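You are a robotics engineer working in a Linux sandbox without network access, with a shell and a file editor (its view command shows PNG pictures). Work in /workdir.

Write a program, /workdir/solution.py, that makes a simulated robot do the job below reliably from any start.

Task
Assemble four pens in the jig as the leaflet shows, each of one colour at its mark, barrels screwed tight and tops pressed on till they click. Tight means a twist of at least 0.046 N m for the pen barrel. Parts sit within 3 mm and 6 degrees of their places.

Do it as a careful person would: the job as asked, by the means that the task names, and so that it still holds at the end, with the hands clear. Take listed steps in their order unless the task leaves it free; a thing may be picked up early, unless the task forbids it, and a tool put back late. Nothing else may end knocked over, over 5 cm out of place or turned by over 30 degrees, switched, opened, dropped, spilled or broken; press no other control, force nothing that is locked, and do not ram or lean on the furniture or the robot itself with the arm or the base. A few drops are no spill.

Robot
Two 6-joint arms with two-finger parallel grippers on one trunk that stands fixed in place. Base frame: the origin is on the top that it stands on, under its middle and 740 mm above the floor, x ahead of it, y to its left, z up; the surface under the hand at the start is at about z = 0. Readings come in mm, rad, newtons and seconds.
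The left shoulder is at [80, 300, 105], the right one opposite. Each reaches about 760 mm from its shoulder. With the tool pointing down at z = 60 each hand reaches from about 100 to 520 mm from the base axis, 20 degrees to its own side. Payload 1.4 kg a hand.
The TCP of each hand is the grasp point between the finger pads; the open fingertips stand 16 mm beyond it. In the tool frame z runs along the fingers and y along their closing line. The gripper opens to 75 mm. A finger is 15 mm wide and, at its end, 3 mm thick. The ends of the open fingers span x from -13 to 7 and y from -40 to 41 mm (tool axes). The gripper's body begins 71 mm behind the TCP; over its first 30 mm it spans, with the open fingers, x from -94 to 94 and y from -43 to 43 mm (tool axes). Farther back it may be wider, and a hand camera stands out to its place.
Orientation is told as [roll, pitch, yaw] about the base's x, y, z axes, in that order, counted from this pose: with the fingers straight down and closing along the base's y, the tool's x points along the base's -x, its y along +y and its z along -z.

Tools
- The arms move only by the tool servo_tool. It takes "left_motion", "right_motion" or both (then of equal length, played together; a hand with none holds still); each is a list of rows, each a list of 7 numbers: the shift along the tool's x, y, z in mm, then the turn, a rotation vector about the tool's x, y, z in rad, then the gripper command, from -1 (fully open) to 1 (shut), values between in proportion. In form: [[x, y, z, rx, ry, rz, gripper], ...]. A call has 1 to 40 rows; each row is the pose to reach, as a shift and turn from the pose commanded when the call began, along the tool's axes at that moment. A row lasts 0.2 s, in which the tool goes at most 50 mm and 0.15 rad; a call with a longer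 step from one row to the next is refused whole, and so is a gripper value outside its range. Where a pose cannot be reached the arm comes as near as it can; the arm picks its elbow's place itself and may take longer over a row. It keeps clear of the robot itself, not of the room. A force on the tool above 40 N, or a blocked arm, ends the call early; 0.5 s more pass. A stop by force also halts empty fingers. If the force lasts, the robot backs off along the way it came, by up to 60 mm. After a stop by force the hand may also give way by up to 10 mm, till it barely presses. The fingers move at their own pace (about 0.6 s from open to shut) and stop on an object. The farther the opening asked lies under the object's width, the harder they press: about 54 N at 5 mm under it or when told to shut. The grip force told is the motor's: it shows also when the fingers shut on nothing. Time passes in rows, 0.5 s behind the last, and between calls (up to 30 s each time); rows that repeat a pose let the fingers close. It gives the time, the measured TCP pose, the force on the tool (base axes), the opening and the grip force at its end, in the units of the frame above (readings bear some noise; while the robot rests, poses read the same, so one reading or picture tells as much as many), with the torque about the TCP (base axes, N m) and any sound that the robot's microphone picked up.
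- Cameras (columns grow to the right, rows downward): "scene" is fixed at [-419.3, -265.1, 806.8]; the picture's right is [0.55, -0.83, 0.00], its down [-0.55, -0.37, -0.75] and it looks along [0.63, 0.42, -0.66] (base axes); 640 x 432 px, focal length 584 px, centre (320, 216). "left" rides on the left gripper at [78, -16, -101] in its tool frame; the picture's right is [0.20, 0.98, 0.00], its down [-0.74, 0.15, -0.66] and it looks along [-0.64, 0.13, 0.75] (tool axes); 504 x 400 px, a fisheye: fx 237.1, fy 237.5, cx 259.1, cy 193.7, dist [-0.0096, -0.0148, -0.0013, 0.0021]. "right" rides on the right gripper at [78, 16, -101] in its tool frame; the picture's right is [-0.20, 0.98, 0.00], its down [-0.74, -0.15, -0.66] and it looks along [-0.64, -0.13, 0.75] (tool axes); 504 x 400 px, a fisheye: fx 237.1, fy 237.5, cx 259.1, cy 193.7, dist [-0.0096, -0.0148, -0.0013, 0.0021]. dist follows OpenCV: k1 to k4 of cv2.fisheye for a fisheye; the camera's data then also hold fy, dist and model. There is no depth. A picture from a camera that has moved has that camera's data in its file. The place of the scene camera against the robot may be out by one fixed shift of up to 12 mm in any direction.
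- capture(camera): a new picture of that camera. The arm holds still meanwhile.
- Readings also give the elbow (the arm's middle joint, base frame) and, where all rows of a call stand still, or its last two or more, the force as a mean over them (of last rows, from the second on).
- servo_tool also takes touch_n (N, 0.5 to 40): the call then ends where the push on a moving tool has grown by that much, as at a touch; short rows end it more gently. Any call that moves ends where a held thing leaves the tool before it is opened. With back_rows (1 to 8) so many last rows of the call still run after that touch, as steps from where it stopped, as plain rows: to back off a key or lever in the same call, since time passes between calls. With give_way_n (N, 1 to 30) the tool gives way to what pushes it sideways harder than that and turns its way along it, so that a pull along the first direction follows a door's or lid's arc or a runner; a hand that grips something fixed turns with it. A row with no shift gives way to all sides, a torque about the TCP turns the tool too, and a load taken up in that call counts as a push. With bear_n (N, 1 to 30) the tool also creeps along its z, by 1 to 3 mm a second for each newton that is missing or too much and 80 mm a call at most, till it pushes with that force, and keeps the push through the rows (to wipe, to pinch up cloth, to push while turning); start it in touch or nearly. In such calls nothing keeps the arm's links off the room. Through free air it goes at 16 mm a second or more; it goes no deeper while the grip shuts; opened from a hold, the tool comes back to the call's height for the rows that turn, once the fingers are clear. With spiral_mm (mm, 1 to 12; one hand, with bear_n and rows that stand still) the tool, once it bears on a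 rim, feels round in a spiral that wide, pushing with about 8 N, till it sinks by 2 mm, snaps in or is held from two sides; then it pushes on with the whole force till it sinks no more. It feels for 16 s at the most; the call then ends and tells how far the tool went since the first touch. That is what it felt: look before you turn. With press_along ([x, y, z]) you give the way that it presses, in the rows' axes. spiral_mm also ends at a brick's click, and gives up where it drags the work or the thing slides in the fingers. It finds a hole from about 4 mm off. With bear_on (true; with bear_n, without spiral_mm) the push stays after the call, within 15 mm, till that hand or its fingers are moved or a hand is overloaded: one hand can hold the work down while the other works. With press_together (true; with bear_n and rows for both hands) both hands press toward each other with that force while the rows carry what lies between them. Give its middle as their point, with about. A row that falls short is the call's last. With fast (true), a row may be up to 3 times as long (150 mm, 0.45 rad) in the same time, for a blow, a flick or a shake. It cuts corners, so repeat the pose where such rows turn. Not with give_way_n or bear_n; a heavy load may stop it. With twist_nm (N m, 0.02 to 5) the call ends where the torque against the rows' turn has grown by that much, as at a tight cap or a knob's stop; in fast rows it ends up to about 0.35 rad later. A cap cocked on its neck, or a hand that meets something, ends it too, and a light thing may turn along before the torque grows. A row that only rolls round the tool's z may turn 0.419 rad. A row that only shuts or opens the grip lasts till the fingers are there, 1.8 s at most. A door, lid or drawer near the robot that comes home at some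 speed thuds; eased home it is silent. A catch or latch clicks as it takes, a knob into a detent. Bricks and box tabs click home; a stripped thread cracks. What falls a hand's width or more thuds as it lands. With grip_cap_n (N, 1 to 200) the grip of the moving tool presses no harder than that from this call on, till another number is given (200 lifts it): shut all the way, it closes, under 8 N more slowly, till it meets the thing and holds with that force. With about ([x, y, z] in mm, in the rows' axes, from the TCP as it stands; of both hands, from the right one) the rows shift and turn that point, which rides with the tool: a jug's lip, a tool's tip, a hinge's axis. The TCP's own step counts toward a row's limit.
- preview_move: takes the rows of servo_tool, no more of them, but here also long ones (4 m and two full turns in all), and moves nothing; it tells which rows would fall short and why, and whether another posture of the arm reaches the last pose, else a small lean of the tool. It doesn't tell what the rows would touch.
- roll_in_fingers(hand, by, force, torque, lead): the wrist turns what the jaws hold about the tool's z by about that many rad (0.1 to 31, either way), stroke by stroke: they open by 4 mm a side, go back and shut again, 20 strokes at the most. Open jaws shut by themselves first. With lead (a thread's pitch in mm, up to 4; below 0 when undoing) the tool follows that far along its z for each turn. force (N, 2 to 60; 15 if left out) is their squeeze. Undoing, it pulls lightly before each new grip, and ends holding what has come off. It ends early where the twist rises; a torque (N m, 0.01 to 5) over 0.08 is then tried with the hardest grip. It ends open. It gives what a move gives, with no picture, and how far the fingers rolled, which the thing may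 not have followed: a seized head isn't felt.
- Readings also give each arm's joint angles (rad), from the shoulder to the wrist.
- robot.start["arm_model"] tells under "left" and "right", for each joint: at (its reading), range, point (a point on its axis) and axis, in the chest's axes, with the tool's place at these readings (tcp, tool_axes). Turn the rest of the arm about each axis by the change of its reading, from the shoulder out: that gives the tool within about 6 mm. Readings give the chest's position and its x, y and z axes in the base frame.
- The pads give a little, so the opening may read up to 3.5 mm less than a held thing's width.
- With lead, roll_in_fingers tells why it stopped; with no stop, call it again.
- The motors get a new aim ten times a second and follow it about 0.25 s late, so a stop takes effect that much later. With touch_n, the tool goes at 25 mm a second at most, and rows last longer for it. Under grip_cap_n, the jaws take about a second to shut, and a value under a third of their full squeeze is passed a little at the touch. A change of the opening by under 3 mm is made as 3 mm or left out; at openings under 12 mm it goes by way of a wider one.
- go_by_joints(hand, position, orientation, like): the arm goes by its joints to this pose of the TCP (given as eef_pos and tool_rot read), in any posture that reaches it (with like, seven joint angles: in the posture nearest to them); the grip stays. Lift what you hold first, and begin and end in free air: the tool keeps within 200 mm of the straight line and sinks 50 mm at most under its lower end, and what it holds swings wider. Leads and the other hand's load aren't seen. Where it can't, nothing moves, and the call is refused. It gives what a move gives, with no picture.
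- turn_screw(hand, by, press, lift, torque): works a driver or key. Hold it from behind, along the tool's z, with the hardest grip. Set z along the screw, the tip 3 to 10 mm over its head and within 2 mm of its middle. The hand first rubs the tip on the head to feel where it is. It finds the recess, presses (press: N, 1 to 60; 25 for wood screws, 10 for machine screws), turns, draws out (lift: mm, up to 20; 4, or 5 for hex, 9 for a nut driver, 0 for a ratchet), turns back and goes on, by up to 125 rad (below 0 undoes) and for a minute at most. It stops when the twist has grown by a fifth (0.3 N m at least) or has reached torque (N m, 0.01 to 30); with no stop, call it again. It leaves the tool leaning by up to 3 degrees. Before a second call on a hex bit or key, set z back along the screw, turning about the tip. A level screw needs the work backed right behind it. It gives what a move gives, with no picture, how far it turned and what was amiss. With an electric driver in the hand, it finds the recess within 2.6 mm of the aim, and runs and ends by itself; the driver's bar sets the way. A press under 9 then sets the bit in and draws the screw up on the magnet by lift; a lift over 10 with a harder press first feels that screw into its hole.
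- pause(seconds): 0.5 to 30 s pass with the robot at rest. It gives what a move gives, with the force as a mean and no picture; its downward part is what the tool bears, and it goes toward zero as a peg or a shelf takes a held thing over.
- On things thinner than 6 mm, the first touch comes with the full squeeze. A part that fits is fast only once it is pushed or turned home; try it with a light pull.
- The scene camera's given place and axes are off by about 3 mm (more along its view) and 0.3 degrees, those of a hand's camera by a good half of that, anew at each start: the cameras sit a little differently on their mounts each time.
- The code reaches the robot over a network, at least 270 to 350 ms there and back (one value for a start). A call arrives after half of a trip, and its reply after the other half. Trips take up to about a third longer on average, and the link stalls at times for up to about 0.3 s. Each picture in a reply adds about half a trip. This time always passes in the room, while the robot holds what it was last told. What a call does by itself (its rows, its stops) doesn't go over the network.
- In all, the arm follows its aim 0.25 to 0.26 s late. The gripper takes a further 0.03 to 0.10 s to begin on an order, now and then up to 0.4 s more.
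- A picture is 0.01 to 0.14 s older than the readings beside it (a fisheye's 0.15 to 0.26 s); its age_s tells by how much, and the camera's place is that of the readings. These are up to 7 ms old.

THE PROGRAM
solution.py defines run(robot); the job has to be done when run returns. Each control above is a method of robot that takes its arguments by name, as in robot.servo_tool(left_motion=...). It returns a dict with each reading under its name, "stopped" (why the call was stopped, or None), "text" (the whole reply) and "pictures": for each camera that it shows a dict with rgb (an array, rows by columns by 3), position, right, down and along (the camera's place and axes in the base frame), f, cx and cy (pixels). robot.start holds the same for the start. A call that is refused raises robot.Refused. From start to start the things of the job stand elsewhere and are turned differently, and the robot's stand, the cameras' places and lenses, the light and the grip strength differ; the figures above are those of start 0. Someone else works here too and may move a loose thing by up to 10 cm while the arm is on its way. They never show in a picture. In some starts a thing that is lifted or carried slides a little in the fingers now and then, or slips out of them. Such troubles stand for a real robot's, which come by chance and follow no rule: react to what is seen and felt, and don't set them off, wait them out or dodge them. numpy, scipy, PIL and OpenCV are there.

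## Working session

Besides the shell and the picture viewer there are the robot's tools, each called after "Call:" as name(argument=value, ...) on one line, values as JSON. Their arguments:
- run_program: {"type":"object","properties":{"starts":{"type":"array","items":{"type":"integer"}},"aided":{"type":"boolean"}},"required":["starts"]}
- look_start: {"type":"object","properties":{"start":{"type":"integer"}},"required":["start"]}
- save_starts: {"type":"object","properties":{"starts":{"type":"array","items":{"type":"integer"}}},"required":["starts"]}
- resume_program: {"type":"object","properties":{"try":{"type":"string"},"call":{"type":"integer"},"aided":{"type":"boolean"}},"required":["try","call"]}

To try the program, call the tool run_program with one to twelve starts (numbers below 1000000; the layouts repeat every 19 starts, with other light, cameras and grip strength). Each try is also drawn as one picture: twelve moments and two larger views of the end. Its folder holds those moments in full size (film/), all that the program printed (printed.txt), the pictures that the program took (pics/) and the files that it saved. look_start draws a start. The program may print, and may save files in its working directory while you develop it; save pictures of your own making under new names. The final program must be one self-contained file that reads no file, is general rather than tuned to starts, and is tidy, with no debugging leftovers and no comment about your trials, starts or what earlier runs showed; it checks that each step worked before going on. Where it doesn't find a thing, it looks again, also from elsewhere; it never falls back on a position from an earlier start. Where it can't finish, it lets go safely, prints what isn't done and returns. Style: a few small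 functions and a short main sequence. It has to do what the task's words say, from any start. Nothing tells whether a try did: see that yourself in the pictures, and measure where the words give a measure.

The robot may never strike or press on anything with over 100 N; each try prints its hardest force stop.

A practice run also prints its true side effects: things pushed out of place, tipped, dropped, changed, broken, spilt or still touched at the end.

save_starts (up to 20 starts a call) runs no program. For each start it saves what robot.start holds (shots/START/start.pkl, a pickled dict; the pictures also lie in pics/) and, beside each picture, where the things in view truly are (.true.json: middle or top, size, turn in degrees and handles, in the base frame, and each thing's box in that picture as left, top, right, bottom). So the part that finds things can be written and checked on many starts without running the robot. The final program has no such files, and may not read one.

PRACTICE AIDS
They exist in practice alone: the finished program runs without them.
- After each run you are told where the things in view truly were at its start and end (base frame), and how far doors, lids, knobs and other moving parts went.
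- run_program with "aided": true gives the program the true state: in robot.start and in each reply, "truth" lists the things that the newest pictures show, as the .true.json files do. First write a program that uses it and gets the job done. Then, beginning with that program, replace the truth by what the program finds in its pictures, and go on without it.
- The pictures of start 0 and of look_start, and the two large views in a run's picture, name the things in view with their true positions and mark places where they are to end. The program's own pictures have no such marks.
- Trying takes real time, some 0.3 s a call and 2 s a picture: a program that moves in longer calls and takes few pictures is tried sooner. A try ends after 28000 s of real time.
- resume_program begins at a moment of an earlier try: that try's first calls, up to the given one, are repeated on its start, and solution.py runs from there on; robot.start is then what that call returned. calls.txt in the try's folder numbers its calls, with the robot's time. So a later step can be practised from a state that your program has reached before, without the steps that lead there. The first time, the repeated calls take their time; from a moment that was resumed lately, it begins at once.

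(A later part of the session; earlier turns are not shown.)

```bash
cd /workdir/dev; cat src/3_arm.py src/4_bench.py
```

```text
# ---------------------------------------------------------------- arms

FRICTION = np.array([12, 20, -25, 18, 11, -13]) / 1000  # how far each joint trails its command, rad
STIFFNESS = np.array([80, 80, 80, 10, 10, 10]) * 1000  # N mm per rad
WRIST_LAG = np.array([0, 0, 0, 0.6, 0.6, 0.6])  # rows by which the wrist is later than the arm
STRETCHED = 0.7  # the elbow's angle at which the arm is as good as straight
OPEN = 75
PINCH = frame(8 * Z)  # the middle of the pads, in the tool's frame


class Arm:
    """One arm. Its true joint angles are its readings plus an offset that the pictures tell."""

    def __init__(self, robot, side):
        self.robot, self.side = robot, side
        model = robot.start["arm_model"][side]
        chest = frame_of(robot.start["chest position"], robot.start["chest axes"])
        self.used = [k for k, axis in enumerate(model["axis"]) if any(axis)]
        axes = np.array(model["axis"])[self.used] @ chest[:3, :3].T
        self.axes = axes / norm(axes, axis=1, keepdims=True)
        self.pivots = apply(chest, model["point"])[self.used]
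        self.rest = np.array(model["at"])[self.used]
        self.limits = np.array(model["range"])[self.used].T
        self.rest_pose = chest @ frame_of(model["tcp"], model["tool_axes"])
        self.offset, self.doubt = np.zeros(6), 0.04
        self.outward = np.sign(self.pivots[0, 1])
        self.opening, self.held, self.hold, self.heard = OPEN, None, None, ""
        self.read(robot.start)
        self.resync()
        self.nominal_mount = inv(self.command) @ self.camera_pose(robot.start["pictures"][side])
        self.mount = self.nominal_mount

    def forward(self, joints):
        """The tool's pose, and each joint's twist."""
        pose, twists = np.eye(4), []
        for axis, pivot, angle in zip(self.axes, self.pivots, joints - self.rest):
            twists.append(hinge(pose[:3, :3] @ axis, apply(pose, pivot)))
            pose = pose @ frame(pivot, axis * angle) @ frame(-pivot)
        return pose @ self.rest_pose, np.array(twists)

    def inverse(self, pose, joints=None):
        if joints is None:
            heading = self.heading(pose)
            joints = self.rest + np.array([-heading, 0, 0, 0, 0, wrap(bearing(-pose[:, 0]) - heading)])
        for _ in range(40):
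            now, twists = self.forward(joints)
            turn = turn_of(pose @ inv(now))
            error = np.r_[turn, pose[:3, 3] - now[:3, 3] - np.cross(turn, now[:3, 3])]
            step = np.linalg.lstsq(twists.T, error, rcond=None)[0]
            joints = joints + step / max(1, abs(step).max() / 0.4)
            if abs(step).max() < 1e-4:
                return wrap(joints)
        return joints + np.inf

    def margin(self, pose):
        """How far, at a true pose, the joints stay from their limits and the camera from the arm's foot."""
        joints = self.inverse(pose) - self.offset
        if not np.isfinite(joints).all():
            return -1
        camera = (self.forward(joints)[0] @ self.mount)[:3, 3]
        foot = norm(camera - (*self.pivots[0, :2], min(camera[2], self.pivots[1, 2]))) - 89
        return min((joints - self.limits[0]).min(), (self.limits[1] - joints).min(), joints[2] - STRETCHED, foot / 150)

    def reach(self, pose, joints=None):
        """The joint command for a true pose."""
        joints = self.inverse(pose, joints)
        if not np.isfinite(joints).all():
            raise Trouble(f"the {self.side} arm cannot reach that far")
        return np.clip(joints - self.offset, self.limits[0] + 0.03, self.limits[1] - 0.03)

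    @staticmethod
    def camera_pose(picture):
        return frame_of(picture["position"], [picture[k] for k in ("right", "down", "along")])

    def listen(self, reply):
        self.heard += "".join(line for line in reply.get("text", "").splitlines() if line.startswith("heard"))
        return reply

    def read(self, reply):
        self.reply = self.listen(reply)
        turn = Rotation.from_euler("xyz", reply[self.side + "_tool_rot"]).as_rotvec()
        self.joints = self.inverse(frame(reply[self.side + "_eef_pos"], turn) @ FINGERS_DOWN,
                                   np.array(reply[self.side + "_joint angles"])[self.used])
        self.width = reply[self.side + "_grip_width"]

    @property
    def pose(self):
        return self.forward(self.joints + self.offset)[0]

    @property
    def aimed_pose(self):
        return self.forward(self.aim + self.offset)[0]

    def view(self):
        picture = self.listen(self.robot.capture(camera=self.side))["pictures"][self.side]
        view = View(picture, self.pose @ self.mount, Body("hand", "black", hand_shape(self.width), self.pose))
        view.arm, view.joints = self, self.joints
        return view

    def looseness(self, view):
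        """The freedom of a view, and of what its hand holds, through the joints' offsets."""
        twists = self.forward(view.joints + self.offset)[1]
        return Freedom([view, view.hand] + [self.held] * bool(self.held), twists * self.doubt)

    def learn(self, view):
        self.offset = self.inverse(view.hand.pose, view.joints + self.offset) - view.joints

    def calibrate(self, views):
        """Finds the camera's place on the hand from the outline of the open fingers."""
        hand = Body("hand", "black", hand_shape(OPEN), np.eye(4))
        seen = [View(view.picture, self.mount, hand) for view in views]
        fit(seen, [hand], [], [play_of(seen, self.mount, [2] * 3, [0.002] * 3)], (10, 7, 4, 3, 2))
        self.mount = seen[0].pose
        for view in views:
            view.pose = view.hand.pose @ self.mount

    def play(self, commands, **options):
        """Runs through joint commands, one a row."""
        commands = np.clip(commands, self.limits[0] + 0.01, self.limits[1] - 0.01)
        for batch in np.split(commands, range(40, len(commands), 40)):
            poses = [self.forward(joints)[0] for joints in batch]
            steps = [inv(self.command) @ pose for pose in poses]
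            rows = [np.r_[s[:3, 3], turn_of(s), 1 - 2 * self.opening / OPEN].tolist() for s in steps]
            try:
                self.read(self.robot.servo_tool(**{self.side + "_motion": rows}, **options))
            except self.robot.Refused as refusal:
                self.resync()
                raise Trouble(str(refusal)) from refusal
            self.command, self.aim = poses[-1], batch[-1]
            if self.reply["stopped"] or "out of reach" in self.reply["text"]:
                self.resync()
                raise Trouble(f"the {self.side} arm did not get through: {self.reply['stopped'] or 'out of reach'}")

    def resync(self):
        """After a move that did not go as told, the command is taken to be where the arm is."""
        self.command, self.aim, self.settled = self.forward(self.joints)[0], self.joints, 0

    def through(self, poses):
        """Joint commands for a series of true poses."""
        path = [self.aim]
        for pose in poses:
            path.append(self.reach(pose, path[-1] + self.offset))
        return path[1:]

    def line(self, pose, pace=25, swing=0.08):
        """Joint commands along the straight line to a true pose, in steps of mm and rad."""
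        start = self.aimed_pose
        step = inv(start) @ pose
        count = int(max(norm(step[:3, 3]) / pace, norm(turn_of(step)) / swing)) + 1
        return self.through(start @ frame(step[:3, 3] * share, turn_of(step) * share)
                            for share in np.arange(1, count + 1) / count)

    def arc(self, pose):
        """Joint commands that go evenly to a true pose; they stay within the joints' limits."""
        goal = self.reach(pose)
        twists = self.forward(self.aim)[1]
        sweep = abs(goal - self.aim)
        reach = norm(twists[:, 3:] + np.cross(twists[:, :3], self.command[:3, 3]), axis=1)
        count = int(max(sweep @ reach / 36, norm(sweep) / 0.07)) + 1
        return list(np.linspace(self.aim, goal, count + 1)[1:])

    def lead(self, path):
        """A path's commands, each ahead by as much as the moving joints trail."""
        steps = np.diff([self.aim] + path, axis=0)
        pace = abs(steps).max(1, keepdims=True) + 1e-4
        return list(path + 0.75 * abs(FRICTION) * np.clip(steps / pace * 10, -1, 1))

    def move(self, path, shake=0.0, rest=2):
        commands = self.lead(path)
        commands += commands[-1:] * rest
        self.play([q + FRICTION * shake * (-1) ** (k // 2) for k, q in enumerate(commands)] + path[-1:])

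    def settle(self, path, swings=12):
        """Follows a path and ends in a dying shake, which works the joints' friction off."""
        sizes = np.linspace(1.3, 0.6, swings) * (-1) ** np.arange(swings)
        self.play(self.lead(path) + [path[-1] + FRICTION * size for size in np.repeat(sizes, 2)] + path[-1:])
        self.settled += 1
        self.command = self.forward(self.aim + (self.joints - self.aim) / min(self.settled, 2))[0]

    def grip(self, opening, force=200):
        """Opens the fingers, or shuts them and waits till they press."""
        self.opening = opening
        for _ in range(3):
            self.play([self.aim] * (3 if opening else 9), grip_cap_n=force)
            if opening or self.reply[self.side + "_gripper_force"] > 3:
                return

    def lift(self, height, pace):
        self.move(self.line(frame(height * Z) @ self.aimed_pose, pace), rest=1)

    def roll(self, pose, swing, opening, force=200):
        """Sets the fingers, then rolls the tool to a pose. Returns the twist that holds the last joint back."""
        self.opening = opening
        path = self.line(pose, swing=swing)
        commands = self.lead(path)
        early = list(commands + WRIST_LAG * np.diff([self.aim] + path, axis=0))
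        self.play([self.aim] * (2 if opening else 6) + early + commands[-1:] * 4, fast=True, grip_cap_n=force)
        self.aim = path[-1]
        return (STIFFNESS * (self.aim - self.joints) * np.sign(path[-1] - path[0]))[5] / 1000

    def press(self, joints, force):
        """From a posture, bears straight down on the pads' middle with so many newtons."""
        pose, twists = self.forward(joints + self.offset)
        lever = (twists[:, 3:] + np.cross(twists[:, :3], (pose @ PINCH)[:3, 3]))[:, 2]
        goal = joints - force * lever / STIFFNESS
        self.play(list(np.linspace(self.aim, goal, 6)[1:]) + [goal] * 3)

    def heading(self, pose):
        """The compass direction from the arm's base to a pose."""
        return bearing(pose[:3, 3] - self.pivots[0])

    def raised(self, pose, height):
        """The tool over a pose at some height, leaning out as far as it must to get there."""
        axis = frame(turn=Z * self.heading(pose))[:3, 1]
        choices = []
        for lean in np.arange(0, 0.9, 0.04):
            above = frame(turn=-axis * lean) @ pose
            above[:3, 3] = *pose[:2, 3], max(height, pose[2, 3])
            choices.append((self.margin(above), above))
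            if choices[-1][0] > 0.06:
                break
        return max(choices, key=first)[1]

    def travel(self, pose, height):
        """Up to a height, over, and down to a pose."""
        start = self.aimed_pose
        for stop in self.raised(start, height), self.raised(pose, height), pose:
            if not np.allclose(stop, self.aimed_pose, atol=0.02):
                self.move(self.arc(stop), rest=1)


# ---------------------------------------------------------------- finding things

# Where the left hand looks from (x, y, z, heading); the right one does so mirrored.
VIEWPOINTS = [(205, 105, 160, 0), (195, 200, 165, 0), (215, 320, 165, 0), (270, 170, 160, -0.6),
              (280, 80, 160, 0), (280, 260, 170, 0), (175, 120, 160, 0), (290, 350, 170, -0.2)]
ROOM = 230  # kept between the two hands
CROSSING = 240  # how far a hand may go over to the other one's side


def patches(view, colour):
    """The middles of a colour's patches."""
    _, _, stats, middles = cv2.connectedComponentsWithStats((view.labels == colour).astype(np.uint8))
    return middles[1:][stats[1:, cv2.CC_STAT_AREA] >= 20]


def make_row(kind, pose, colours):
    """A rack or the jig, followed by the four things in it."""
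    pitch, foot, _ = ROWS[kind]
    return [Body("fixture", "black", FIXTURES[kind], pose)] + [
        Body(kind, colour, SHAPES[kind], pose @ frame((pitch * (k - 1.5), 0, foot)))
        for k, colour in enumerate(colours)]


def row_guesses(view, kind):
    """Rows that a blue, a red and a green patch at the right spacing may belong to."""
    pitch, _, height = ROWS[kind]
    spots = [view.drop(patches(view, k), height)[:, :2] @ (1, 1j) for k in range(3)]
    for trio in itertools.product(*[s[(abs(s) < 650) & (s.real > 50)] for s in spots]):
        trio = np.array(trio)
        for slots in itertools.permutations(range(4), 3):
            places = pitch * (np.array(slots) - 1.5)
            spread = places - places.mean()
            direction = spread @ trio / (spread @ spread)
            middle = trio.mean() - direction * places.mean()
            forward = -direction.imag if kind == "mark" else direction.real
            if forward > 0 and abs(abs(direction) - 1) < 0.2 and abs(middle + direction * places - trio).max() < 6:
                colours = [COLOURS[slots.index(k)] if k in slots else "black" for k in range(4)]
                yield make_row(kind, frame((middle.real, middle.imag, 0), Z * np.angle(direction)), colours)


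def likeness(view, row):
    """How well a row, moved within the camera's doubt, matches the picture: 0 to 1."""
    freedom = play_of(row, row[0].pose, (3, 3, 10), (0.03, 0.05, 0.03))
    align([view], row[1:], row, freedom)
    support = fit([view], row[1:], row, [freedom], (4, 2))
    counts = np.bincount(view.features(row[1:], row, outline=True)[2], minlength=4)
    shares = [support[body] / max(count, 15) * view.overlap(body, row) for body, count in zip(row[1:], counts)]
    centre = row[0].pose[:3, 3]
    level = frame(centre - (centre - view.pose[:3, 3]) * centre[2] / (centre[2] - view.pose[2, 3]),
                  Z * bearing(row[0].pose[:, 0])) @ inv(row[0].pose)
    for body in row:
        body.pose = level @ body.pose
    return np.mean(shares) * (min(shares) > 0.08)


def sightings(view, kinds):
    """The rows that a view may show, each with its likeness."""
    guesses = [row for kind in kinds for row in row_guesses(view, kind)
               if norm((row[0].pose - view.pose)[:2, 3]) < 300]
    return [(score, row) for row in guesses if (score := likeness(view, row)) > 0.2]


def best_rows(guesses):
    """The likeliest choice of one row of each kind, no two in the same place."""
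    kinds, places, best = list(ROWS), [], {}
    for score, row in sorted(guesses, key=first, reverse=True):
        places.append(row[0].pose)
        place = next(k for k, pose in enumerate(places)
                     if (abs(apply(inv(pose), row[0].pose[:3, 3])[:2]) < (120, 36)).all())
        best.setdefault((kinds.index(row[1].kind), place), (score, row))
    scores = np.zeros((len(kinds), len(places)))
    for cell, (score, _) in best.items():
        scores[cell] = score
    return {kinds[cell[0]]: best[cell][1] for cell in zip(*linear_sum_assignment(-scores)) if cell in best}


def match(views, part, pose, bodies):
    """How well some views show a part at a pose: 0 to 1."""
    near = [body for body in bodies if body is not part and norm((body.pose - pose)[:2, 3]) < 130]
    return np.mean([view.overlap(Body(part.kind, part.colour, part.solids, pose), near) for view in views])


def find_hold(view, views, bodies):
    """Looks for a held part where it may have slid or tipped in the fingers; returns the play that it has there."""
    part = view.arm.held
    slid = max(range(-12, 13, 3), key=lambda d: match(views, part, part.pose @ frame(d * Z), bodies) - abs(d) / 200)
    part.pose = part.pose @ frame(slid * Z)
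    freedom = play_of([part], view.hand.pose @ PINCH, (1, 0.3, 1.5), (0.015, 0.05, 0.02))
    align(views, [part], bodies, freedom)
    return freedom


class Bench:
    """Both arms, and where everything is as far as the pictures have told."""

    def __init__(self, robot):
        self.arms = [Arm(robot, "left"), Arm(robot, "right")]
        self.rows = {}
        self.pens = {colour: [] for colour in COLOURS}
        self.wobbles = {colour: [] for colour in COLOURS}
        self.views, self.support = [], {}

    @property
    def bodies(self):
        return [body for row in self.rows.values() for body in row]

    @property
    def landmarks(self):
        held = [arm.held for arm in self.arms]
        return [body for body in self.bodies if body not in held]

    def part(self, kind, colour):
        return next(body for body in self.rows[kind][1:] if body.colour == colour)

    def socket(self, colour):
        """The pose of the socket behind a colour's mark, at the height of the table."""
        return self.part("mark", colour).pose @ frame((0, 28.8, -ROWS["mark"][1]))

    def other(self, arm):
        return self.arms[arm is self.arms[0]]

    def holder(self, part):
        return next((arm for arm in self.arms if arm.held is part), None)

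    def at_pen(self, part):
        return norm((part.pose - self.socket(part.colour))[:2, 3]) < 15

    def by_distance(self, pose):
        return sorted(self.arms, key=lambda arm: norm(pose[:2, 3] - arm.pivots[0, :2]))

    def clearance(self, arm):
        """The height at which a hand, with what it holds, passes over everything."""
        tops = [apply(body.pose, solid.points)[:, 2].max() for body in self.landmarks for solid in body.solids]
        return max(tops, default=120) + 20 + (norm(arm.hold[:3, 3]) if arm.held else 18)

    def has_room(self, pose, opening, part):
        """Whether a hand at a pose is clear of the fixtures, and well clear of all parts but one."""
        hand = Body("hand", "black", hand_shape(opening), pose)
        return all(hand.gap(body) > 4 * (body.kind != "fixture") for body in self.landmarks if body is not part)

    def stand_by(self, arm, pose):
        """Sets a hand beside a place, out of the other's way, with its camera on that place."""
        x, y, z = pose[:3, 3]
        spot = np.array([min(x + 20, 300), y + ROOM * arm.outward, np.clip(z + 50, self.clearance(arm), 190)])
        if norm(spot - arm.aimed_pose[:3, 3]) > 15:
            arm.travel(frame(spot) @ attitude(-0.55 * arm.outward, 0.35), self.clearance(arm))

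    def park(self, arm):
        arm.travel(frame((240, 280 * arm.outward, 190)) @ attitude(0, 0.3), self.clearance(arm))

    def go(self, arm, pose):
        """Takes a hand over everything to a pose; the other one makes room first."""
        other = self.other(arm)
        if (other.aimed_pose[1, 3] - pose[1, 3]) * other.outward < ROOM - 15:
            self.stand_by(other, frame((280, *pose[1:3, 3])))
        arm.travel(pose, self.clearance(arm))

    def survey(self):
        """Finds the jig and the racks, looking from more places while any is missing."""
        views = []
        for number, (x, y, z, heading) in enumerate(VIEWPOINTS):
            for arm in self.arms:
                self.go(arm, frame((x, y * arm.outward, z)) @ attitude(heading * arm.outward, 0.2))
                views.append(arm.view())
                arm.calibrate([view for view in views if view.arm is arm])
            if number >= 2 and self.chart(views):
                self.find_hexagons(views)
                return self.centre(views)
        raise Trouble("could not find the jig and all four racks")

    def chart(self, views):
        """Ties the views together by the rows that they share, adding each row as it comes up."""
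        rough = best_rows([guess for view in views for guess in sightings(view, ROWS)])
        self.rows = {}
        for number, view in enumerate(views * 2):
            view.hand.pose = view.arm.forward(view.joints + view.arm.offset)[0]
            view.pose = view.hand.pose @ view.arm.mount
            if self.rows:
                align([view], self.bodies, self.bodies, view.arm.looseness(view))
                fit([view], self.bodies, self.bodies, [view.arm.looseness(view)])
            guesses = [(score, row) for score, row in sightings(view, [kind for kind in rough if kind not in self.rows])
                       if norm((row[0].pose - rough[row[1].kind][0].pose)[:2, 3]) < 40]
            self.rows.update(best_rows(guesses))
            if self.rows:
                self.adjust(views[:number + 1])
                view.arm.learn(view)
                view.arm.doubt = 0.02
        scores = sorted(self.borne_out(row, views) for row in self.rows.values())
        return len(scores) == len(ROWS) and scores[1] > 0.5

    def borne_out(self, row, views):
        """How well the best view shows a row as it is charted; the thin refills never show well."""
        return max(np.mean([match([view], part, part.pose, self.bodies) for part in row[1:]]) for view in views)

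    def adjust(self, views):
        rows = [play_of(row, row[0].pose, (10, 10, 0), (0, 0, 0.05)) for row in self.rows.values()]
        leans = [play_of([part], part.pose, (0.3, 0.3, 0), (0.02, 0.02, 0)) for part in self.rows.get("refill", [])[1:]]
        fit(views, self.bodies, self.bodies, [v.arm.looseness(v) for v in views] + rows + leans, (7, 5, 3, 2))

    def find_hexagons(self, views):
        """How each grip is turned shows in its width from different sides."""
        for grip in self.rows.get("grip", [])[1:]:
            start, results = grip.pose, []
            for angle in np.radians(np.arange(0, 60, 12)):
                grip.pose = start @ frame(turn=Z * angle)
                freedom = play_of([grip], grip.pose, (0.3, 0.3, 0), (0, 0, 0.2))
                results.append((fit(views, [grip], self.bodies, [freedom], (2, 2))[grip], grip.pose))
            grip.pose = max(results, key=first)[1]

    def centre(self, views):
        """Shifts the whole map to where each arm's joint offsets come out most alike in all views."""
        def shift(x):
            return frame((x[0], x[1], 0), Z * x[2] / 300)

        def misfit(x):
            offsets = [np.array([arm.inverse(shift(x) @ v.hand.pose, v.joints) - v.joints
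                                 for v in views if v.arm is arm]) for arm in self.arms]
            return np.concatenate([(o - 0.9 * o.mean(0)).ravel() for o in offsets])

        best = shift(least_squares(misfit, np.ones(3), diff_step=0.01).x)
        for thing in self.bodies + views + [view.hand for view in views]:
            thing.pose = best @ thing.pose
        for view in views:
            view.arm.learn(view)
            view.arm.doubt = 0.012

    def seat(self, part, height):
        """Notes that a part is in its pen, which has some play in its socket, as the part has in the pen."""
        pen, socket = self.pens[part.colour], self.socket(part.colour)
        base = pen[0].pose if pen else socket
        part.pose = base @ upright(Z * (height - base[2, 3]), bearing((inv(base) @ part.pose)[:, 0]))
        if part not in pen:
            pen.append(part)
        if len(pen) == 1:
            self.wobbles[part.colour] = [play_of(pen, socket @ frame(20 * Z), (0.3, 0.3, 0), (0.025, 0.025, 0))]
        else:
            lean = 0.025 if part.kind == "refill" else 0.012
            self.wobbles[part.colour][1:] = [play_of([part], part.pose, (0.2, 0.2, 0), (lean, lean, 0))]

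    def unseat(self, part, rise):
        self.pens[part.colour].remove(part)
        del self.wobbles[part.colour][-1]
        part.pose = frame(rise * Z) @ part.pose

    def look(self, arms, colour, loose=()):
        """Takes a picture with each arm; updates the arms, what they hold, the pens and the loose freedoms."""
        views = [arm.view() for arm in arms]
        bodies = self.bodies + [view.hand for view in views]
        holders = [view for view in views if view.arm.held]
        for view in holders:
            view.arm.held.pose = view.hand.pose @ view.arm.hold
        freedoms = [view.arm.looseness(view) for view in views]
        for view, freedom in zip(views, freedoms):
            align([view], [body for body in self.landmarks if body.kind != "fixture"], bodies, freedom)
        if len(self.pens[colour]) > 1:
            for wobble in self.wobbles[colour]:
                align(views, self.pens[colour], bodies, wobble)
        for view in holders:
            freedoms.append(find_hold(view, views, bodies))
        self.support = fit(views, self.bodies, bodies, [*freedoms, *sum(self.wobbles.values(), []), *loose])
        for view in views:
            view.arm.learn(view)
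        for view in holders:
            view.arm.hold = inv(view.hand.pose) @ view.arm.held.pose
        self.views = views
```

```bash
cd /workdir/dev; cat src/5_job.py; cat hook.py exp_drop.py build.py ed.py
```

```text
# ---------------------------------------------------------------- the job

# pinch, nose (the end that goes in first): heights on the part. width, squeeze: of the grasp.
# summit (of the pen so far), mouth (what the nose goes into), seat (the part's foot when in): heights over the table.
# slack: the difference in height that tells in from out. symmetry: the turn after which the part fits again.
# headings: of the hand at the rack, turned inward; the best first.
Recipe = namedtuple("Recipe", "pinch nose width squeeze summit mouth seat slack symmetry headings")
RECIPES = {
    "grip": Recipe(42, 0, 12.5, 25, 34, 34, 4, 5, np.pi / 3, (0.6, 1.65, -0.45)),
    "refill": Recipe(86, 0, 4.7, 20, 64, 64, 18, 5, 0.01, (0.5, 0, 1, -0.3, -0.5)),
    "barrel": Recipe(59, 0, 12.8, 25, 116, 64, 59, 2.7, 0.01, (0.7, 1.2, 0.2, 1.7)),
    "top": Recipe(41.5, 22, 12.0, 50, 126, 126, 96.5, 3.5, 2 * np.pi, (1.22, 1.57, 1.92)),
}
HOVER = 14  # of a part's foot over its pen, on arrival
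AJAR = 36  # the fingers' opening round a part
SCREWED_SEAT = 56
TIGHT = 0.055  # N m more than a free turn takes; the task asks for 0.046


def turned(pose, hold, heading, symmetry):
    """A part's pose, turned by whole symmetries till the hand that holds it points nearest to heading."""
    now = bearing(-(pose @ inv(hold))[:3, 0])
    return pose @ frame(turn=Z * symmetry * np.round(wrap(heading - now) / symmetry))


def on_axis(bench, colour, height):
    """An upright pose on a pen's axis, turned as the parts are to be. Only a refill's free end is a guide."""
    socket = bench.socket(colour)
    guide = [socket, *(part.pose for part in bench.pens[colour] if part.kind != "refill" or height > 90)][-1]
    return upright(apply(guide, Z * (height - guide[2, 3])), bearing(socket[:, 1]))


def carrying(bench, arm, part, height, hold=None):
    """The tool's pose that puts the held part's nose on its pen's axis at some height."""
    recipe, place = RECIPES[part.kind], on_axis(bench, part.colour, height)
    hold = arm.hold if hold is None else hold
    return turned(place, hold, arm.heading(place), recipe.symmetry) @ frame(-Z * recipe.nose) @ inv(hold)


def plan_grasps(bench, part):
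    """Arms, each with a pose on the part from which it reaches the pen too; the nearest and least leaning first."""
    recipe, start = RECIPES[part.kind], upright(part.point(0), bearing(part.pose[:, 0]))

    def gets_away(arm, grasp):
        return arm.margin(arm.raised(grasp, bench.clearance(arm) + recipe.pinch - 10)) > 0.03

    def choices(arm, heading):
        for tilt in np.arange(0.1, 0.85, 0.04):
            hold = PINCH @ inv(attitude(heading * (part.kind == "top"), tilt)) @ frame(-Z * recipe.pinch)
            grasp = turned(start, hold, heading, recipe.symmetry) @ inv(hold)
            end = carrying(bench, arm, part, recipe.summit + recipe.nose + HOVER, hold)
            cramp = max(0.09 - min(map(arm.margin, (grasp, frame(35 * Z) @ grasp, end))), 0)
            if cramp < 0.05 and bench.has_room(grasp, AJAR, part) and gets_away(arm, grasp):
                far = max(norm(pose[:2, 3] - arm.pivots[0, :2]) for pose in (grasp, end))
                yield tilt + far / 500 + 20 * cramp, frame(-apply(start, Z * recipe.pinch)) @ grasp
                if not cramp:
                    return

    plans = []
    for arm, (rank, inward) in itertools.product(bench.arms, enumerate(recipe.headings)):
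        if start[1, 3] * arm.outward > -CROSSING:
            best = sorted(choices(arm, -arm.outward * inward), key=first)[:1]
            plans += [(cost + 0.15 * rank, arm, grasp) for cost, grasp in best]
    if not plans:
        raise Trouble("it is out of reach")
    return [plan[1:] for plan in sorted(plans, key=first)]


def approach(bench, arm, part, grasp, pinch):
    """Brings the open fingers round a part. grasp is the tool's pose about the point to pinch."""
    def goal():
        return frame(part.point(pinch)) @ grasp

    seated = part in bench.pens[part.colour]
    loose = [] if seated else [play_of([part], part.pose, (0.5, 0.5, 0), (0.01, 0.01, 0))]
    arm.opening = AJAR
    bench.go(arm, arm.raised(goal(), goal()[2, 3] + 35))
    for tries in range(11):
        bench.look([arm, bench.other(arm)] if seated else [arm], part.colour, loose)
        if bench.support[part] < 5:
            raise Trouble("it is not where it was seen")
        if (abs(apply(inv(arm.pose), goal()[:3, 3])) < np.add((1.7, 0.35, 1.5), tries ** 2 / 200)).all():
            return
        arm.settle(arm.line(goal(), 6))
    raise Trouble("the hand does not come to rest at it")


def check_hold(arm, part):
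    if abs(arm.width - RECIPES[part.kind].width) > 2:
        arm.held = None
        raise Trouble("it is not in the fingers")


def take(arm, part, force):
    """Shuts the fingers on a part; on a top softly at first, as a knock from one finger would turn its clip."""
    arm.hold = inv(arm.pose) @ part.pose
    arm.hold[1, 3] -= apply(arm.hold, Z * RECIPES[part.kind].pinch)[1]
    if part.kind == "top":
        arm.grip(RECIPES["top"].width + 5)
        arm.grip(0, 3.5)
    arm.grip(0, force)
    check_hold(arm, part)


def let_go(arm):
    arm.grip(AJAR)
    arm.held = None
    arm.lift(30, 8)


def at_thread(bench, part):
    """Whether a barrel is down at its grip. Lifted far from there, it might take the grip along."""
    return part.kind == "barrel" and bench.at_pen(part) and part.point(0)[2] < RECIPES["barrel"].mouth + 15


def draw_out(bench, arm, part):
    """Lifts a held part straight out of its rack or its pen."""
    if not bench.at_pen(part):
        arm.lift(36, 6)
    elif not at_thread(bench, part):
        arm.lift(RECIPES[part.kind].summit + HOVER - part.point(0)[2], 5)


def pick(bench, part, attempt):
    """Takes a part from its rack, or from a pen where it sits badly; returns the arm that holds it."""
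    recipe, plans = RECIPES[part.kind], plan_grasps(bench, part)
    arm, grasp = plans[attempt % len(plans)]
    approach(bench, arm, part, grasp, recipe.pinch)
    take(arm, part, recipe.squeeze)
    arm.held = part
    draw_out(bench, arm, part)
    check_hold(arm, part)
    return arm


def nose(arm, part):
    return apply(arm.pose @ arm.hold, Z * RECIPES[part.kind].nose)


def line_up(bench, arm, part, mouth):
    """Hovers the held part's nose just over what it goes into, at that height."""
    def miss():
        return norm((nose(arm, part) - on_axis(bench, part.colour, mouth)[:3, 3])[:2])

    for tries in range(6):
        for _ in range(3):
            arm.settle(arm.line(carrying(bench, arm, part, mouth + 6), 8))
            if miss() < 1.1:
                break
        check_hold(arm, part)
        bench.look([arm, bench.other(arm)], part.colour)
        if miss() < 1.4 + 0.3 * tries:
            return
    raise Trouble("the hand does not come to rest over its pen")


def lower(bench, arm, part, height, pace, **manner):
    """Moves the nose along the pen's axis toward a height; returns the height that it gets to."""
    arm.move(arm.line(carrying(bench, arm, part, height), pace), **manner)
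    check_hold(arm, part)
    return nose(arm, part)[2]


def feel(bench, arm, part, height):
    """Rubs the nose round on the rim that it bears on, out and back in a spiral, so that it can drop in."""
    pose, steps = carrying(bench, arm, part, height) @ arm.hold, np.arange(61)
    shifts = np.interp(steps, (0, 36, 60), (0.3, 2.5, 0)) * np.exp(1j * steps * np.pi / 4)
    twists = 0.2 * np.sin(steps * np.pi / 10)
    arm.move(arm.through(frame((shift.real, shift.imag, 0)) @ pose @ frame(turn=Z * twist) @ inv(arm.hold)
                         for shift, twist in zip(shifts, twists)), shake=0.8)


def enter(bench, arm, part, mouth):
    """Eases the nose into what lies at a height, and tells whether it went in."""
    def sinks():
        return lower(bench, arm, part, mouth - 9, 1.5) < mouth - RECIPES[part.kind].slack

    line_up(bench, arm, part, mouth)
    if not sinks():
        feel(bench, arm, part, mouth - 6)
        return sinks()
    return True


def lead_in(bench, arm, part):
    """Brings a barrel down over the refill, or a top's clip down beside the barrel."""
    recipe = RECIPES[part.kind]
    if part.kind == "barrel":
        if not enter(bench, arm, part, recipe.summit):
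            raise Trouble("it does not go over the refill")
        lower(bench, arm, part, recipe.mouth + 14, 4)
    if part.kind == "top":
        aside = frame(2 * -part.pose[:3, 1] * (1, 1, 0))
        arm.settle(arm.line(aside @ carrying(bench, arm, part, recipe.mouth + recipe.nose + 6)))
        arm.move(arm.line(aside @ carrying(bench, arm, part, recipe.mouth + 8), 3))


def slide_home(bench, arm, part):
    """Slides a part down to its seat, jiggling it; a grip is twisted till its hexagon takes."""
    recipe = RECIPES[part.kind]
    bottom = recipe.seat + recipe.nose
    if recipe.mouth > bottom + 24:
        lower(bench, arm, part, bottom + 14, 4)
    lower(bench, arm, part, bottom - 4, 1.5, shake=0.6, rest=6)
    for angle in (0, 0.1, -0.1, 0.25, -0.25, 0.5, -0.5) if part.kind == "grip" else ():
        if nose(arm, part)[2] > bottom + 3:
            pose = carrying(bench, arm, part, bottom - 4) @ arm.hold @ frame(turn=Z * angle) @ inv(arm.hold)
            arm.move(arm.line(pose, swing=0.03), shake=1, rest=10)
    return click(bench, arm, part) if part.kind == "top" else nose(arm, part)[2] < bottom + recipe.slack


def set_upright(bench, arm, top):
    """Brings a gripped top, and with it the pen, over the middle of the socket, which has some play."""
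    socket = bench.socket(top.colour)
    goal = upright(apply(socket, Z * RECIPES["top"].seat), bearing(socket[:, 1])) @ inv(arm.hold)
    for _ in range(4):
        arm.settle(arm.line(goal))
        if norm((arm.pose - goal)[:2, 3]) < 0.7:
            return


def click(bench, arm, top):
    """Presses a top harder and harder till it is heard to snap in."""
    posture = arm.joints
    for force in (14, 22, 28, 34, 38):
        arm.press(posture, force)
        if "snap" in arm.heard:
            break
    arm.press(posture, 0)
    if "snap" in arm.heard:
        set_upright(bench, arm, top)
    return "snap" in arm.heard


def insert(bench, arm, part):
    recipe, far = RECIPES[part.kind], not at_thread(bench, part)
    if far:
        bench.go(arm, carrying(bench, arm, part, recipe.summit + recipe.nose + HOVER))
        check_hold(arm, part)
    bench.stand_by(bench.other(arm), on_axis(bench, part.colour, recipe.summit))
    bench.look([arm, bench.other(arm)], part.colour)
    if far:
        lead_in(bench, arm, part)
    for _ in range(3):
        if enter(bench, arm, part, recipe.mouth) and slide_home(bench, arm, part):
            return let_go(arm)
        lower(bench, arm, part, recipe.mouth + 7, 3)
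    raise Trouble("it does not go in")


def sits(bench, part):
    """Whether a part is seen to sit in its pen. One that stands too high is noted as loose there."""
    recipe, pen = RECIPES[part.kind], bench.pens[part.colour]
    if part not in pen and bench.at_pen(part) and not bench.holder(part):
        bench.seat(part, recipe.seat)
        bench.look(bench.by_distance(part.pose), part.colour)
        score, rise = max((match(bench.views, part, frame(up * Z) @ part.pose, bench.bodies), up)
                          for up in range(0, 24, 2))
        snapped = any("snap" in arm.heard for arm in bench.arms)
        if not (snapped if part.kind == "top" else score > 0.3 and rise < recipe.slack):
            bench.unseat(part, rise)
    return part in pen


def add(bench, part, attempt):
    if not sits(bench, part):
        for arm in bench.arms:
            arm.heard = ""
        insert(bench, bench.holder(part) or pick(bench, part, attempt), part)
        if not sits(bench, part):
            raise Trouble("it does not sit right")


def screw(bench, barrel, attempt):
    """Turns a barrel down in strokes, till the fingers slip on it at more than the twist that is asked.

    The first strokes tell what a free turn takes; if it may be tight already, they are made with open fingers."""
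    socket, idle = bench.socket(barrel.colour), 4 * (attempt > 0)

    def grasp(roll, height):
        return frame(apply(socket, Z * height)) @ attitude(arm.heading(socket) + roll, tilt) @ inv(PINCH)

    for tilt, arm in itertools.product(np.arange(0, 0.4, 0.04), bench.by_distance(socket)):
        if arm.margin(grasp(0, 109)) > 0.07:
            break
    bench.park(bench.other(arm))
    approach(bench, arm, barrel, attitude(arm.heading(socket), tilt) @ inv(PINCH), 50)
    twists = []
    for stroke in range(-idle, 16):
        arm.roll(grasp(1.45, 109), 0.26, 32)
        squeeze = np.interp(stroke, (6, 7, 12), (28, 42, 54))
        twists.append(arm.roll(grasp(-1.45, 106), 0.2, 32 * (stroke < 0), squeeze))
        spare = np.interp(stroke, (8, 13), (0.03, 0))
        tight = stroke >= 8 and np.mean(twists[-3:]) - np.median(twists[:5]) > TIGHT + spare
        if tight:
            break
    arm.roll(grasp(0, 109), 0.26, AJAR)
    bench.seat(barrel, SCREWED_SEAT)
    if not tight:
        raise Trouble("it does not get tight")


def cap(bench, top, attempt):
    """Fits a top; as the push leaves the pen leaning, takes it again lightly and sets it upright."""
    add(bench, top, attempt)
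    plans = plan_grasps(bench, top)
    arm, grasp = plans[attempt // 2 % len(plans)]
    bench.stand_by(bench.other(arm), top.pose)
    approach(bench, arm, top, grasp, RECIPES["top"].pinch)
    take(arm, top, 15)
    set_upright(bench, arm, top)
    let_go(arm)
    bench.look([arm, bench.other(arm)], top.colour)
    place = apply(bench.socket(top.colour), Z * top.point(30)[2])
    if norm((top.point(30) - place)[:2]) > 1.6 + 0.15 * attempt:
        raise Trouble("its pen leans")


def back_off(bench):
    """After trouble, draws a held part out of its pen and lets go of anything else in the fingers."""
    for arm in bench.arms:
        if arm.held:
            arm.held.pose = arm.pose @ arm.hold
        if not arm.opening and (not arm.held or at_thread(bench, arm.held) or "snap" in arm.heard):
            let_go(arm)
        elif arm.held:
            draw_out(bench, arm, arm.held)


def put_back(bench, arm, place):
    """Stands the held part in its rack again."""
    try:
        bench.go(arm, frame(40 * Z) @ place @ inv(arm.hold))
        for _ in range(2):
            bench.look([arm], arm.held.colour)
            arm.settle(arm.line(frame(36 * Z) @ place @ inv(arm.hold)))
        arm.move(arm.line(place @ inv(arm.hold), 1.5), shake=1, rest=8)
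    finally:
        arm.held.pose = place
        let_go(arm)


def persist(step, bench, part):
    """Tries a step a few times and tells whether it worked."""
    place = part.pose
    for attempt in range(6):
        try:
            step(bench, part, attempt)
            return True
        except Trouble as trouble:
            print(f"{part}: {trouble}")
            with suppress(Trouble):
                back_off(bench)
    if bench.holder(part):
        with suppress(Trouble):
            put_back(bench, bench.holder(part), place)
    return False


def assemble(bench):
    """The leaflet's steps, each for all four pens. Returns the pens that got stuck, with the step."""
    stuck = {}
    for step, kind in (add, "grip"), (add, "refill"), (add, "barrel"), (screw, "barrel"), (cap, "top"):
        rack = bench.rows[kind][0].pose
        for colour in sorted(COLOURS, key=lambda colour: -norm((bench.socket(colour) - rack)[:2, 3])):
            if colour not in stuck and not persist(step, bench, bench.part(kind, colour)):
                stuck[colour] = f"{'tightening' if step is screw else 'fitting'} its {kind}"
    return stuck


def run(robot):
    bench = Bench(robot)
    try:
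        bench.survey()
        stuck = assemble(bench)
    except Trouble as trouble:
        stuck = dict.fromkeys(COLOURS, f"the start: {trouble}")
    for arm in bench.arms:
        arm.opening = OPEN
        with suppress(Trouble):
            bench.park(arm)
    for colour, step in stuck.items():
        print(f"Not done: the {colour} pen, from {step}")
    if not stuck:
        print("All four pens are assembled.")
import sys, pickle, copy, time, glob
np.set_printoptions(suppress=True, linewidth=200, precision=2)
LOG = []
_print = print
TRACE = open('trace.txt', 'w')
BRIEF = []
def print(*a, **k):
    _print(*a, file=TRACE, flush=True)
    t = ' '.join(map(str, a))
    if not t.startswith((' ', 'PICK', 'INSERT', 'SCREW', 'STRAIGHTEN', 'TIMES')) or t.startswith('   STOP'): BRIEF.append(f"{BASE[0] + len(CALLS)}:{t[:110]}")
CALLS = []
BASE = [0]
TIMES = {}
T0 = time.time()
def snap(bench, tag, views=None):
    views = views or bench.views
    LOG.append(dict(tag=tag, time=bench.arms[0].reply.get('time'), call=BASE[0] + len(CALLS),
        views=[dict(picture=v.picture, pose=v.pose.copy(), hand=v.hand.pose.copy(), width=v.width if hasattr(v,'width') else 75, side=v.arm.side, joints=v.joints, truth=getattr(v,'truth',None)) for v in views],
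        bodies=[(k, b.kind, b.colour, b.pose.copy()) for k, row in bench.rows.items() for b in row],
        pens={c: [p.kind for p in pen] for c, pen in bench.pens.items()}, wobbles={c: [(f.twists, f.amount.copy()) for f in fs] for c, fs in bench.wobbles.items()},
        arms=[dict({k: copy.deepcopy(v) for k, v in vars(a).items() if k not in ('robot', 'held', 'reply')}, held=str(a.held)) for a in bench.arms]))
def revive(robot, run, k):
    e = pickle.load(open(sorted(glob.glob(f'/workdir/runs/{run}*/log.pkl'))[-1], 'rb'))['log'][k]
    b = Bench.__new__(Bench); b.rows = {}; BASE[0] = e['call']
    for row, kind, c, p in e['bodies']:
        b.rows.setdefault(row, []).append(Body(kind, c, FIXTURES[row] if kind == 'fixture' else SHAPES[kind], p))
    b.pens = {c: [b.part(kind, c) for kind in pen] for c, pen in e['pens'].items()}
    b.wobbles = {}
    for c, fs in e['wobbles'].items():
        b.wobbles[c] = [Freedom(m, f[0].T) for m, f in zip((b.pens[c], b.pens[c][-1:]), fs)]
        for w, f in zip(b.wobbles[c], fs): w.amount = f[1]
    b.arms = []
    for d in e['arms']:
        a = Arm.__new__(Arm); vars(a).update(d); a.robot = robot; a.reply = {}
        a.held = next((x for x in b.bodies if str(x) == d['held']), None); b.arms.append(a)
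    return b
class Spy:
    def __init__(s, robot): s.r = robot; s.start = robot.start; s.Refused = robot.Refused; s.last = None; s.t = robot.start.get('time', 0)
    def __getattr__(s, name):
        def call(**kw):
            t = time.time()
            d = getattr(s.r, name)(**kw); s.last = d
            T = TIMES.setdefault(name, [0, 0., 0]); T[0] += 1; T[1] += time.time() - t; T[2] += len(kw.get('left_motion', kw.get('right_motion', [])))
            CALLS.append((name, kw, {k: v for k, v in d.items() if k != 'pictures'}))
            if d.get('stopped'): print('   STOP', name, d['stopped'])
            extra = [l for l in d.get('text', '').split('\n') if any(w in l.lower() for w in ('sound', 'heard', 'short', 'slip', 'left the'))]
            if extra: print('   TEXT', BASE[0] + len(CALLS), extra)
            return d
        return call
_view = Arm.view
def view_(s):
    v = _view(s); v.width = s.width; v.truth = s.robot.last.get('truth'); return v
Arm.view = view_
_centre = Bench.centre
def centre_(s, views):
    _centre(s, views); snap(s, 'survey', views)
    for k, row in s.rows.items():
        print(' ', k, row[0].pose[:2, 3], np.degrees(bearing(row[0].pose[:, 0])).round(1), [b.colour for b in row[1:]],
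              np.degrees([bearing(b.pose[:, 0]) for b in row[1:]]) % 60 if k == 'grip' else '')
    for v in views: print(' ', v.arm.side, 1000 * (v.arm.inverse(v.hand.pose, v.joints) - v.joints))
    for a in s.arms: print(' mount', (a.mount - a.nominal_mount)[:3, 3])
Bench.centre = centre_
def dump():
    print('TIMES', TIMES, 'total', time.time() - T0, 'cpu', time.process_time())
    _print('; '.join(BRIEF)[:600], '| real %.0f' % (time.time() - T0))
    pickle.dump(dict(log=LOG, calls=CALLS), open('log.pkl', 'wb'))

STATE = dict(part=None, step='')
def truth_of(bench, part):
    T = [t for v in bench.views for t in (v.truth or []) if part.kind in t['name']]
    if T:
        t = min(T, key=lambda t: norm(np.array(t['centre']) - part.point({'grip': 30, 'refill': 49, 'barrel': 35, 'top': 27}[part.kind]) + (11, -2, 0)))
        return t['centre'], t['yaw'], t['tilt'], t['foot_top_z']
_look = Bench.look
def look_(s, arms, *a, **k):
    r = _look(s, arms, *a, **k); part = STATE['part']; snap(s, f"{STATE['step']} {part}"); arm = arms[0]
    msg = f"  look {len(LOG) - 1} call {LOG[-1]['call']} sup {s.support.get(part, 0):.0f}/{sum(s.support.values()):.0f}"
    if arm.held is part and part:
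        rc = RECIPES[part.kind]; m = on_axis(s, part.colour, rc.mouth)[:3, 3]
        msg += f" miss {nose(arm, part) - m} lean {part.pose[:2, 2]} hold {apply(inv(PINCH) @ arm.hold, Z * rc.pinch)} {arm.hold[:2, 2]} pen {(m - s.socket(part.colour)[:3, 3])[:2]} foot {part.point(0)[2]:.1f}"
    elif part:
        msg += f" miss {apply(inv(arm.pose @ PINCH), part.point(RECIPES[part.kind].pinch))} foot {part.point(0)[2]:.1f} lean {part.pose[:2, 2]} off {(1000 * arm.offset).round()} sock {(part.point(40) - s.socket(part.colour)[:3, 3])[:2] if s.at_pen(part) else ''}"
    if part and truth_of(s, part): msg += f" TRUE {truth_of(s, part)}"
    print(msg); return r
Bench.look = look_
def trace(name, before=None, after=None, owner=None):
    f = getattr(owner, name) if owner else globals()[name]
    def g(*a, **k):
        if before: before(*a, **k)
        r = f(*a, **k)
        if after: after(r, *a, **k)
        return r
    if owner: setattr(owner, name, g)
    else: globals()[name] = g
def begin(step):
    def f(bench, *a, **k):
        part = next((x for x in a if isinstance(x, Body)), None) or bench.pens[a[0]][2]
        STATE.update(part=part, step=step); print(f"{step.upper()} {part} call {BASE[0] + len(CALLS)} robot {CALLS[-1][2].get('time') if CALLS else 0} real {time.time() - T0:.0f}", flush=True)
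    return f
for name in ('pick', 'insert', 'screw'): trace(name, begin(name))
trace('set_upright', lambda *a: print('  UPRIGHT'))
trace('feel', after=lambda r, bench, arm, part, *a: print('  FEEL', nose(arm, part)))
_match = match
def match(views, part, pose, bodies):
    r = _match(views, part, pose, bodies)
    if sys._getframe(2).f_code.co_name == 'sits': MATCH.append(r)
    if len(MATCH) == 12: print('  match', np.array(MATCH)); MATCH.clear()
    return r
MATCH = []
trace('plan_grasps', after=lambda R, *a: print('  plan', [(r[0].side, int(np.degrees(np.arccos(-r[1][2, 2]))), int(np.degrees(bearing(-r[1][:3, 0])))) for r in R]))
trace('lower', after=lambda r, bench, arm, part, height, *a, **k: print(f"  lower {height} got {r:.1f} off {(nose(arm, part) - on_axis(bench, part.colour, height)[:3, 3])[:2]} F {arm.reply[arm.side + '_wrist_force']} w {arm.width}"))
trace('settle', after=lambda r, arm, *a, **k: print('    settle', (arm.pose - arm.aimed_pose)[:3, 3], 1000 * (arm.joints - arm.aim)), owner=Arm)
trace('roll', after=lambda r, arm, pose, swing, opening, *a: print('    roll', opening, a, round(r, 3), (arm.pose - arm.aimed_pose)[:3, 3], (1000 * (arm.joints - arm.aim)).round(), arm.width, arm.reply[arm.side + '_gripper_force']), owner=Arm)
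trace('press', after=lambda r, arm, q, F: print('    press', F, arm.reply[arm.side + '_wrist_force'], (1000 * (arm.joints - q)).round(), arm.heard), owner=Arm)
trace('grip', after=lambda r, arm, *a: print('    grip', a, arm.width, arm.reply[arm.side + '_gripper_force']), owner=Arm)
def post_mortem(bench):
    part = STATE['part']
    r = bench.arms[0].robot
    for cam in ('scene', 'left', 'right'):
        d = r.capture(camera=cam)
        cv2.imwrite(f'trouble_{BASE[0] + len(CALLS)}_{cam}.png', d['pictures'][cam]['rgb'][..., ::-1])
        print('  truth', cam, [(t['name'], t['centre'], t['yaw'], t['tilt']) for t in d.get('truth') or [] if part.kind in t['name']])
    snap(bench, f'trouble {part}')
trace('back_off', post_mortem)
_run = run
def run(robot):
    try: _run(Spy(robot))
    except Exception as e:
        import traceback; traceback.print_exc(file=TRACE); print('CRASH', repr(e))
    finally: dump()
def drop_on_way(bench, arm, part, rng):
    recipe = RECIPES[part.kind]
    pose = carrying(bench, arm, part, recipe.summit + recipe.nose + HOVER)
    other = bench.other(arm)
    if (other.aimed_pose[1, 3] - pose[1, 3]) * other.outward < ROOM - 15:
        bench.stand_by(other, frame((280, *pose[1:3, 3])))
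    h = bench.clearance(arm)
    arm.move(arm.arc(arm.raised(arm.aimed_pose, h)), rest=1)
    path = arm.lead(arm.arc(arm.raised(pose, h)))
    k = int(rng.integers(1, len(path)))
    batch = path[:k + 2]
    poses = [arm.forward(j)[0] for j in batch]
    rows = [np.r_[s[:3, 3], turn_of(s), 1 if i < k - 1 else 0.3].tolist() for i, s in enumerate(inv(arm.command) @ p for p in poses)]
    arm.read(arm.robot.servo_tool(**{arm.side + "_motion": rows}))
    arm.resync()
    print('DROP', part, k, len(path), arm.pose[:3, 3])

def experiment(robot):
    seed = int(abs(robot.start['left_eef_pos'][0]) * 1000 + abs(robot.start['right_eef_pos'][2]) * 77)
    rng = np.random.default_rng(seed)
    bench = Bench(robot); bench.survey()
    for kind, colour in zip(RECIPES, rng.permutation(COLOURS)):
        part = bench.part(kind, str(colour))
        arm = pick(bench, part, 0)
        drop_on_way(bench, arm, part, rng)
        arm.held = None; arm.opening = OPEN
        spot = arm.pose[:3, 3].copy()
        part.pose = frame((0, 0, -900))
        STATE.update(step='lost', part=part)
        spots = [(arm, (spot[0], spot[1], 160), 0)]
        cands = [(a, (x, y * a.outward, z), h * a.outward) for a in bench.arms for x, y, z, h in VIEWPOINTS]
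        spots += sorted(cands, key=lambda c: norm(np.array(c[1][:2]) - spot[:2]))[:3]
        for a, p, h in spots:
            try:
                a.opening = OPEN
                bench.go(a, a.raised(frame(p) @ attitude(h, 0.2), 160))
                bench.look([a], part.colour)
                LOG[-1]['spot'] = spot
            except Trouble as t: print('T', t)
        d = robot.capture(camera='scene')
        LOG[-1]['scene_truth'] = d.get('truth')
_run = experiment
import sys,glob
src=''.join(open(f).read() for f in sorted(glob.glob('/workdir/dev/src/*.py')))
open('/workdir/dev/core.py','w').write(src)
extra=''.join('\n\n'+open('/workdir/dev/'+f).read() for f in sys.argv[1:])
open('/workdir/solution.py','w').write(src.rstrip('\n')+'\n'+extra)
def sub(f,a,b):
    f='/workdir/dev/src/'+f
    s=open(f).read();assert s.count(a)==1,(f,a,s.count(a));open(f,'w').write(s.replace(a,b))
def cut(f,a,b,new):
    f='/workdir/dev/src/'+f
    s=open(f).read();i=s.index(a);j=s.index(b,i) if b else len(s);open(f,'w').write(s[:i]+new+s[j:])
```

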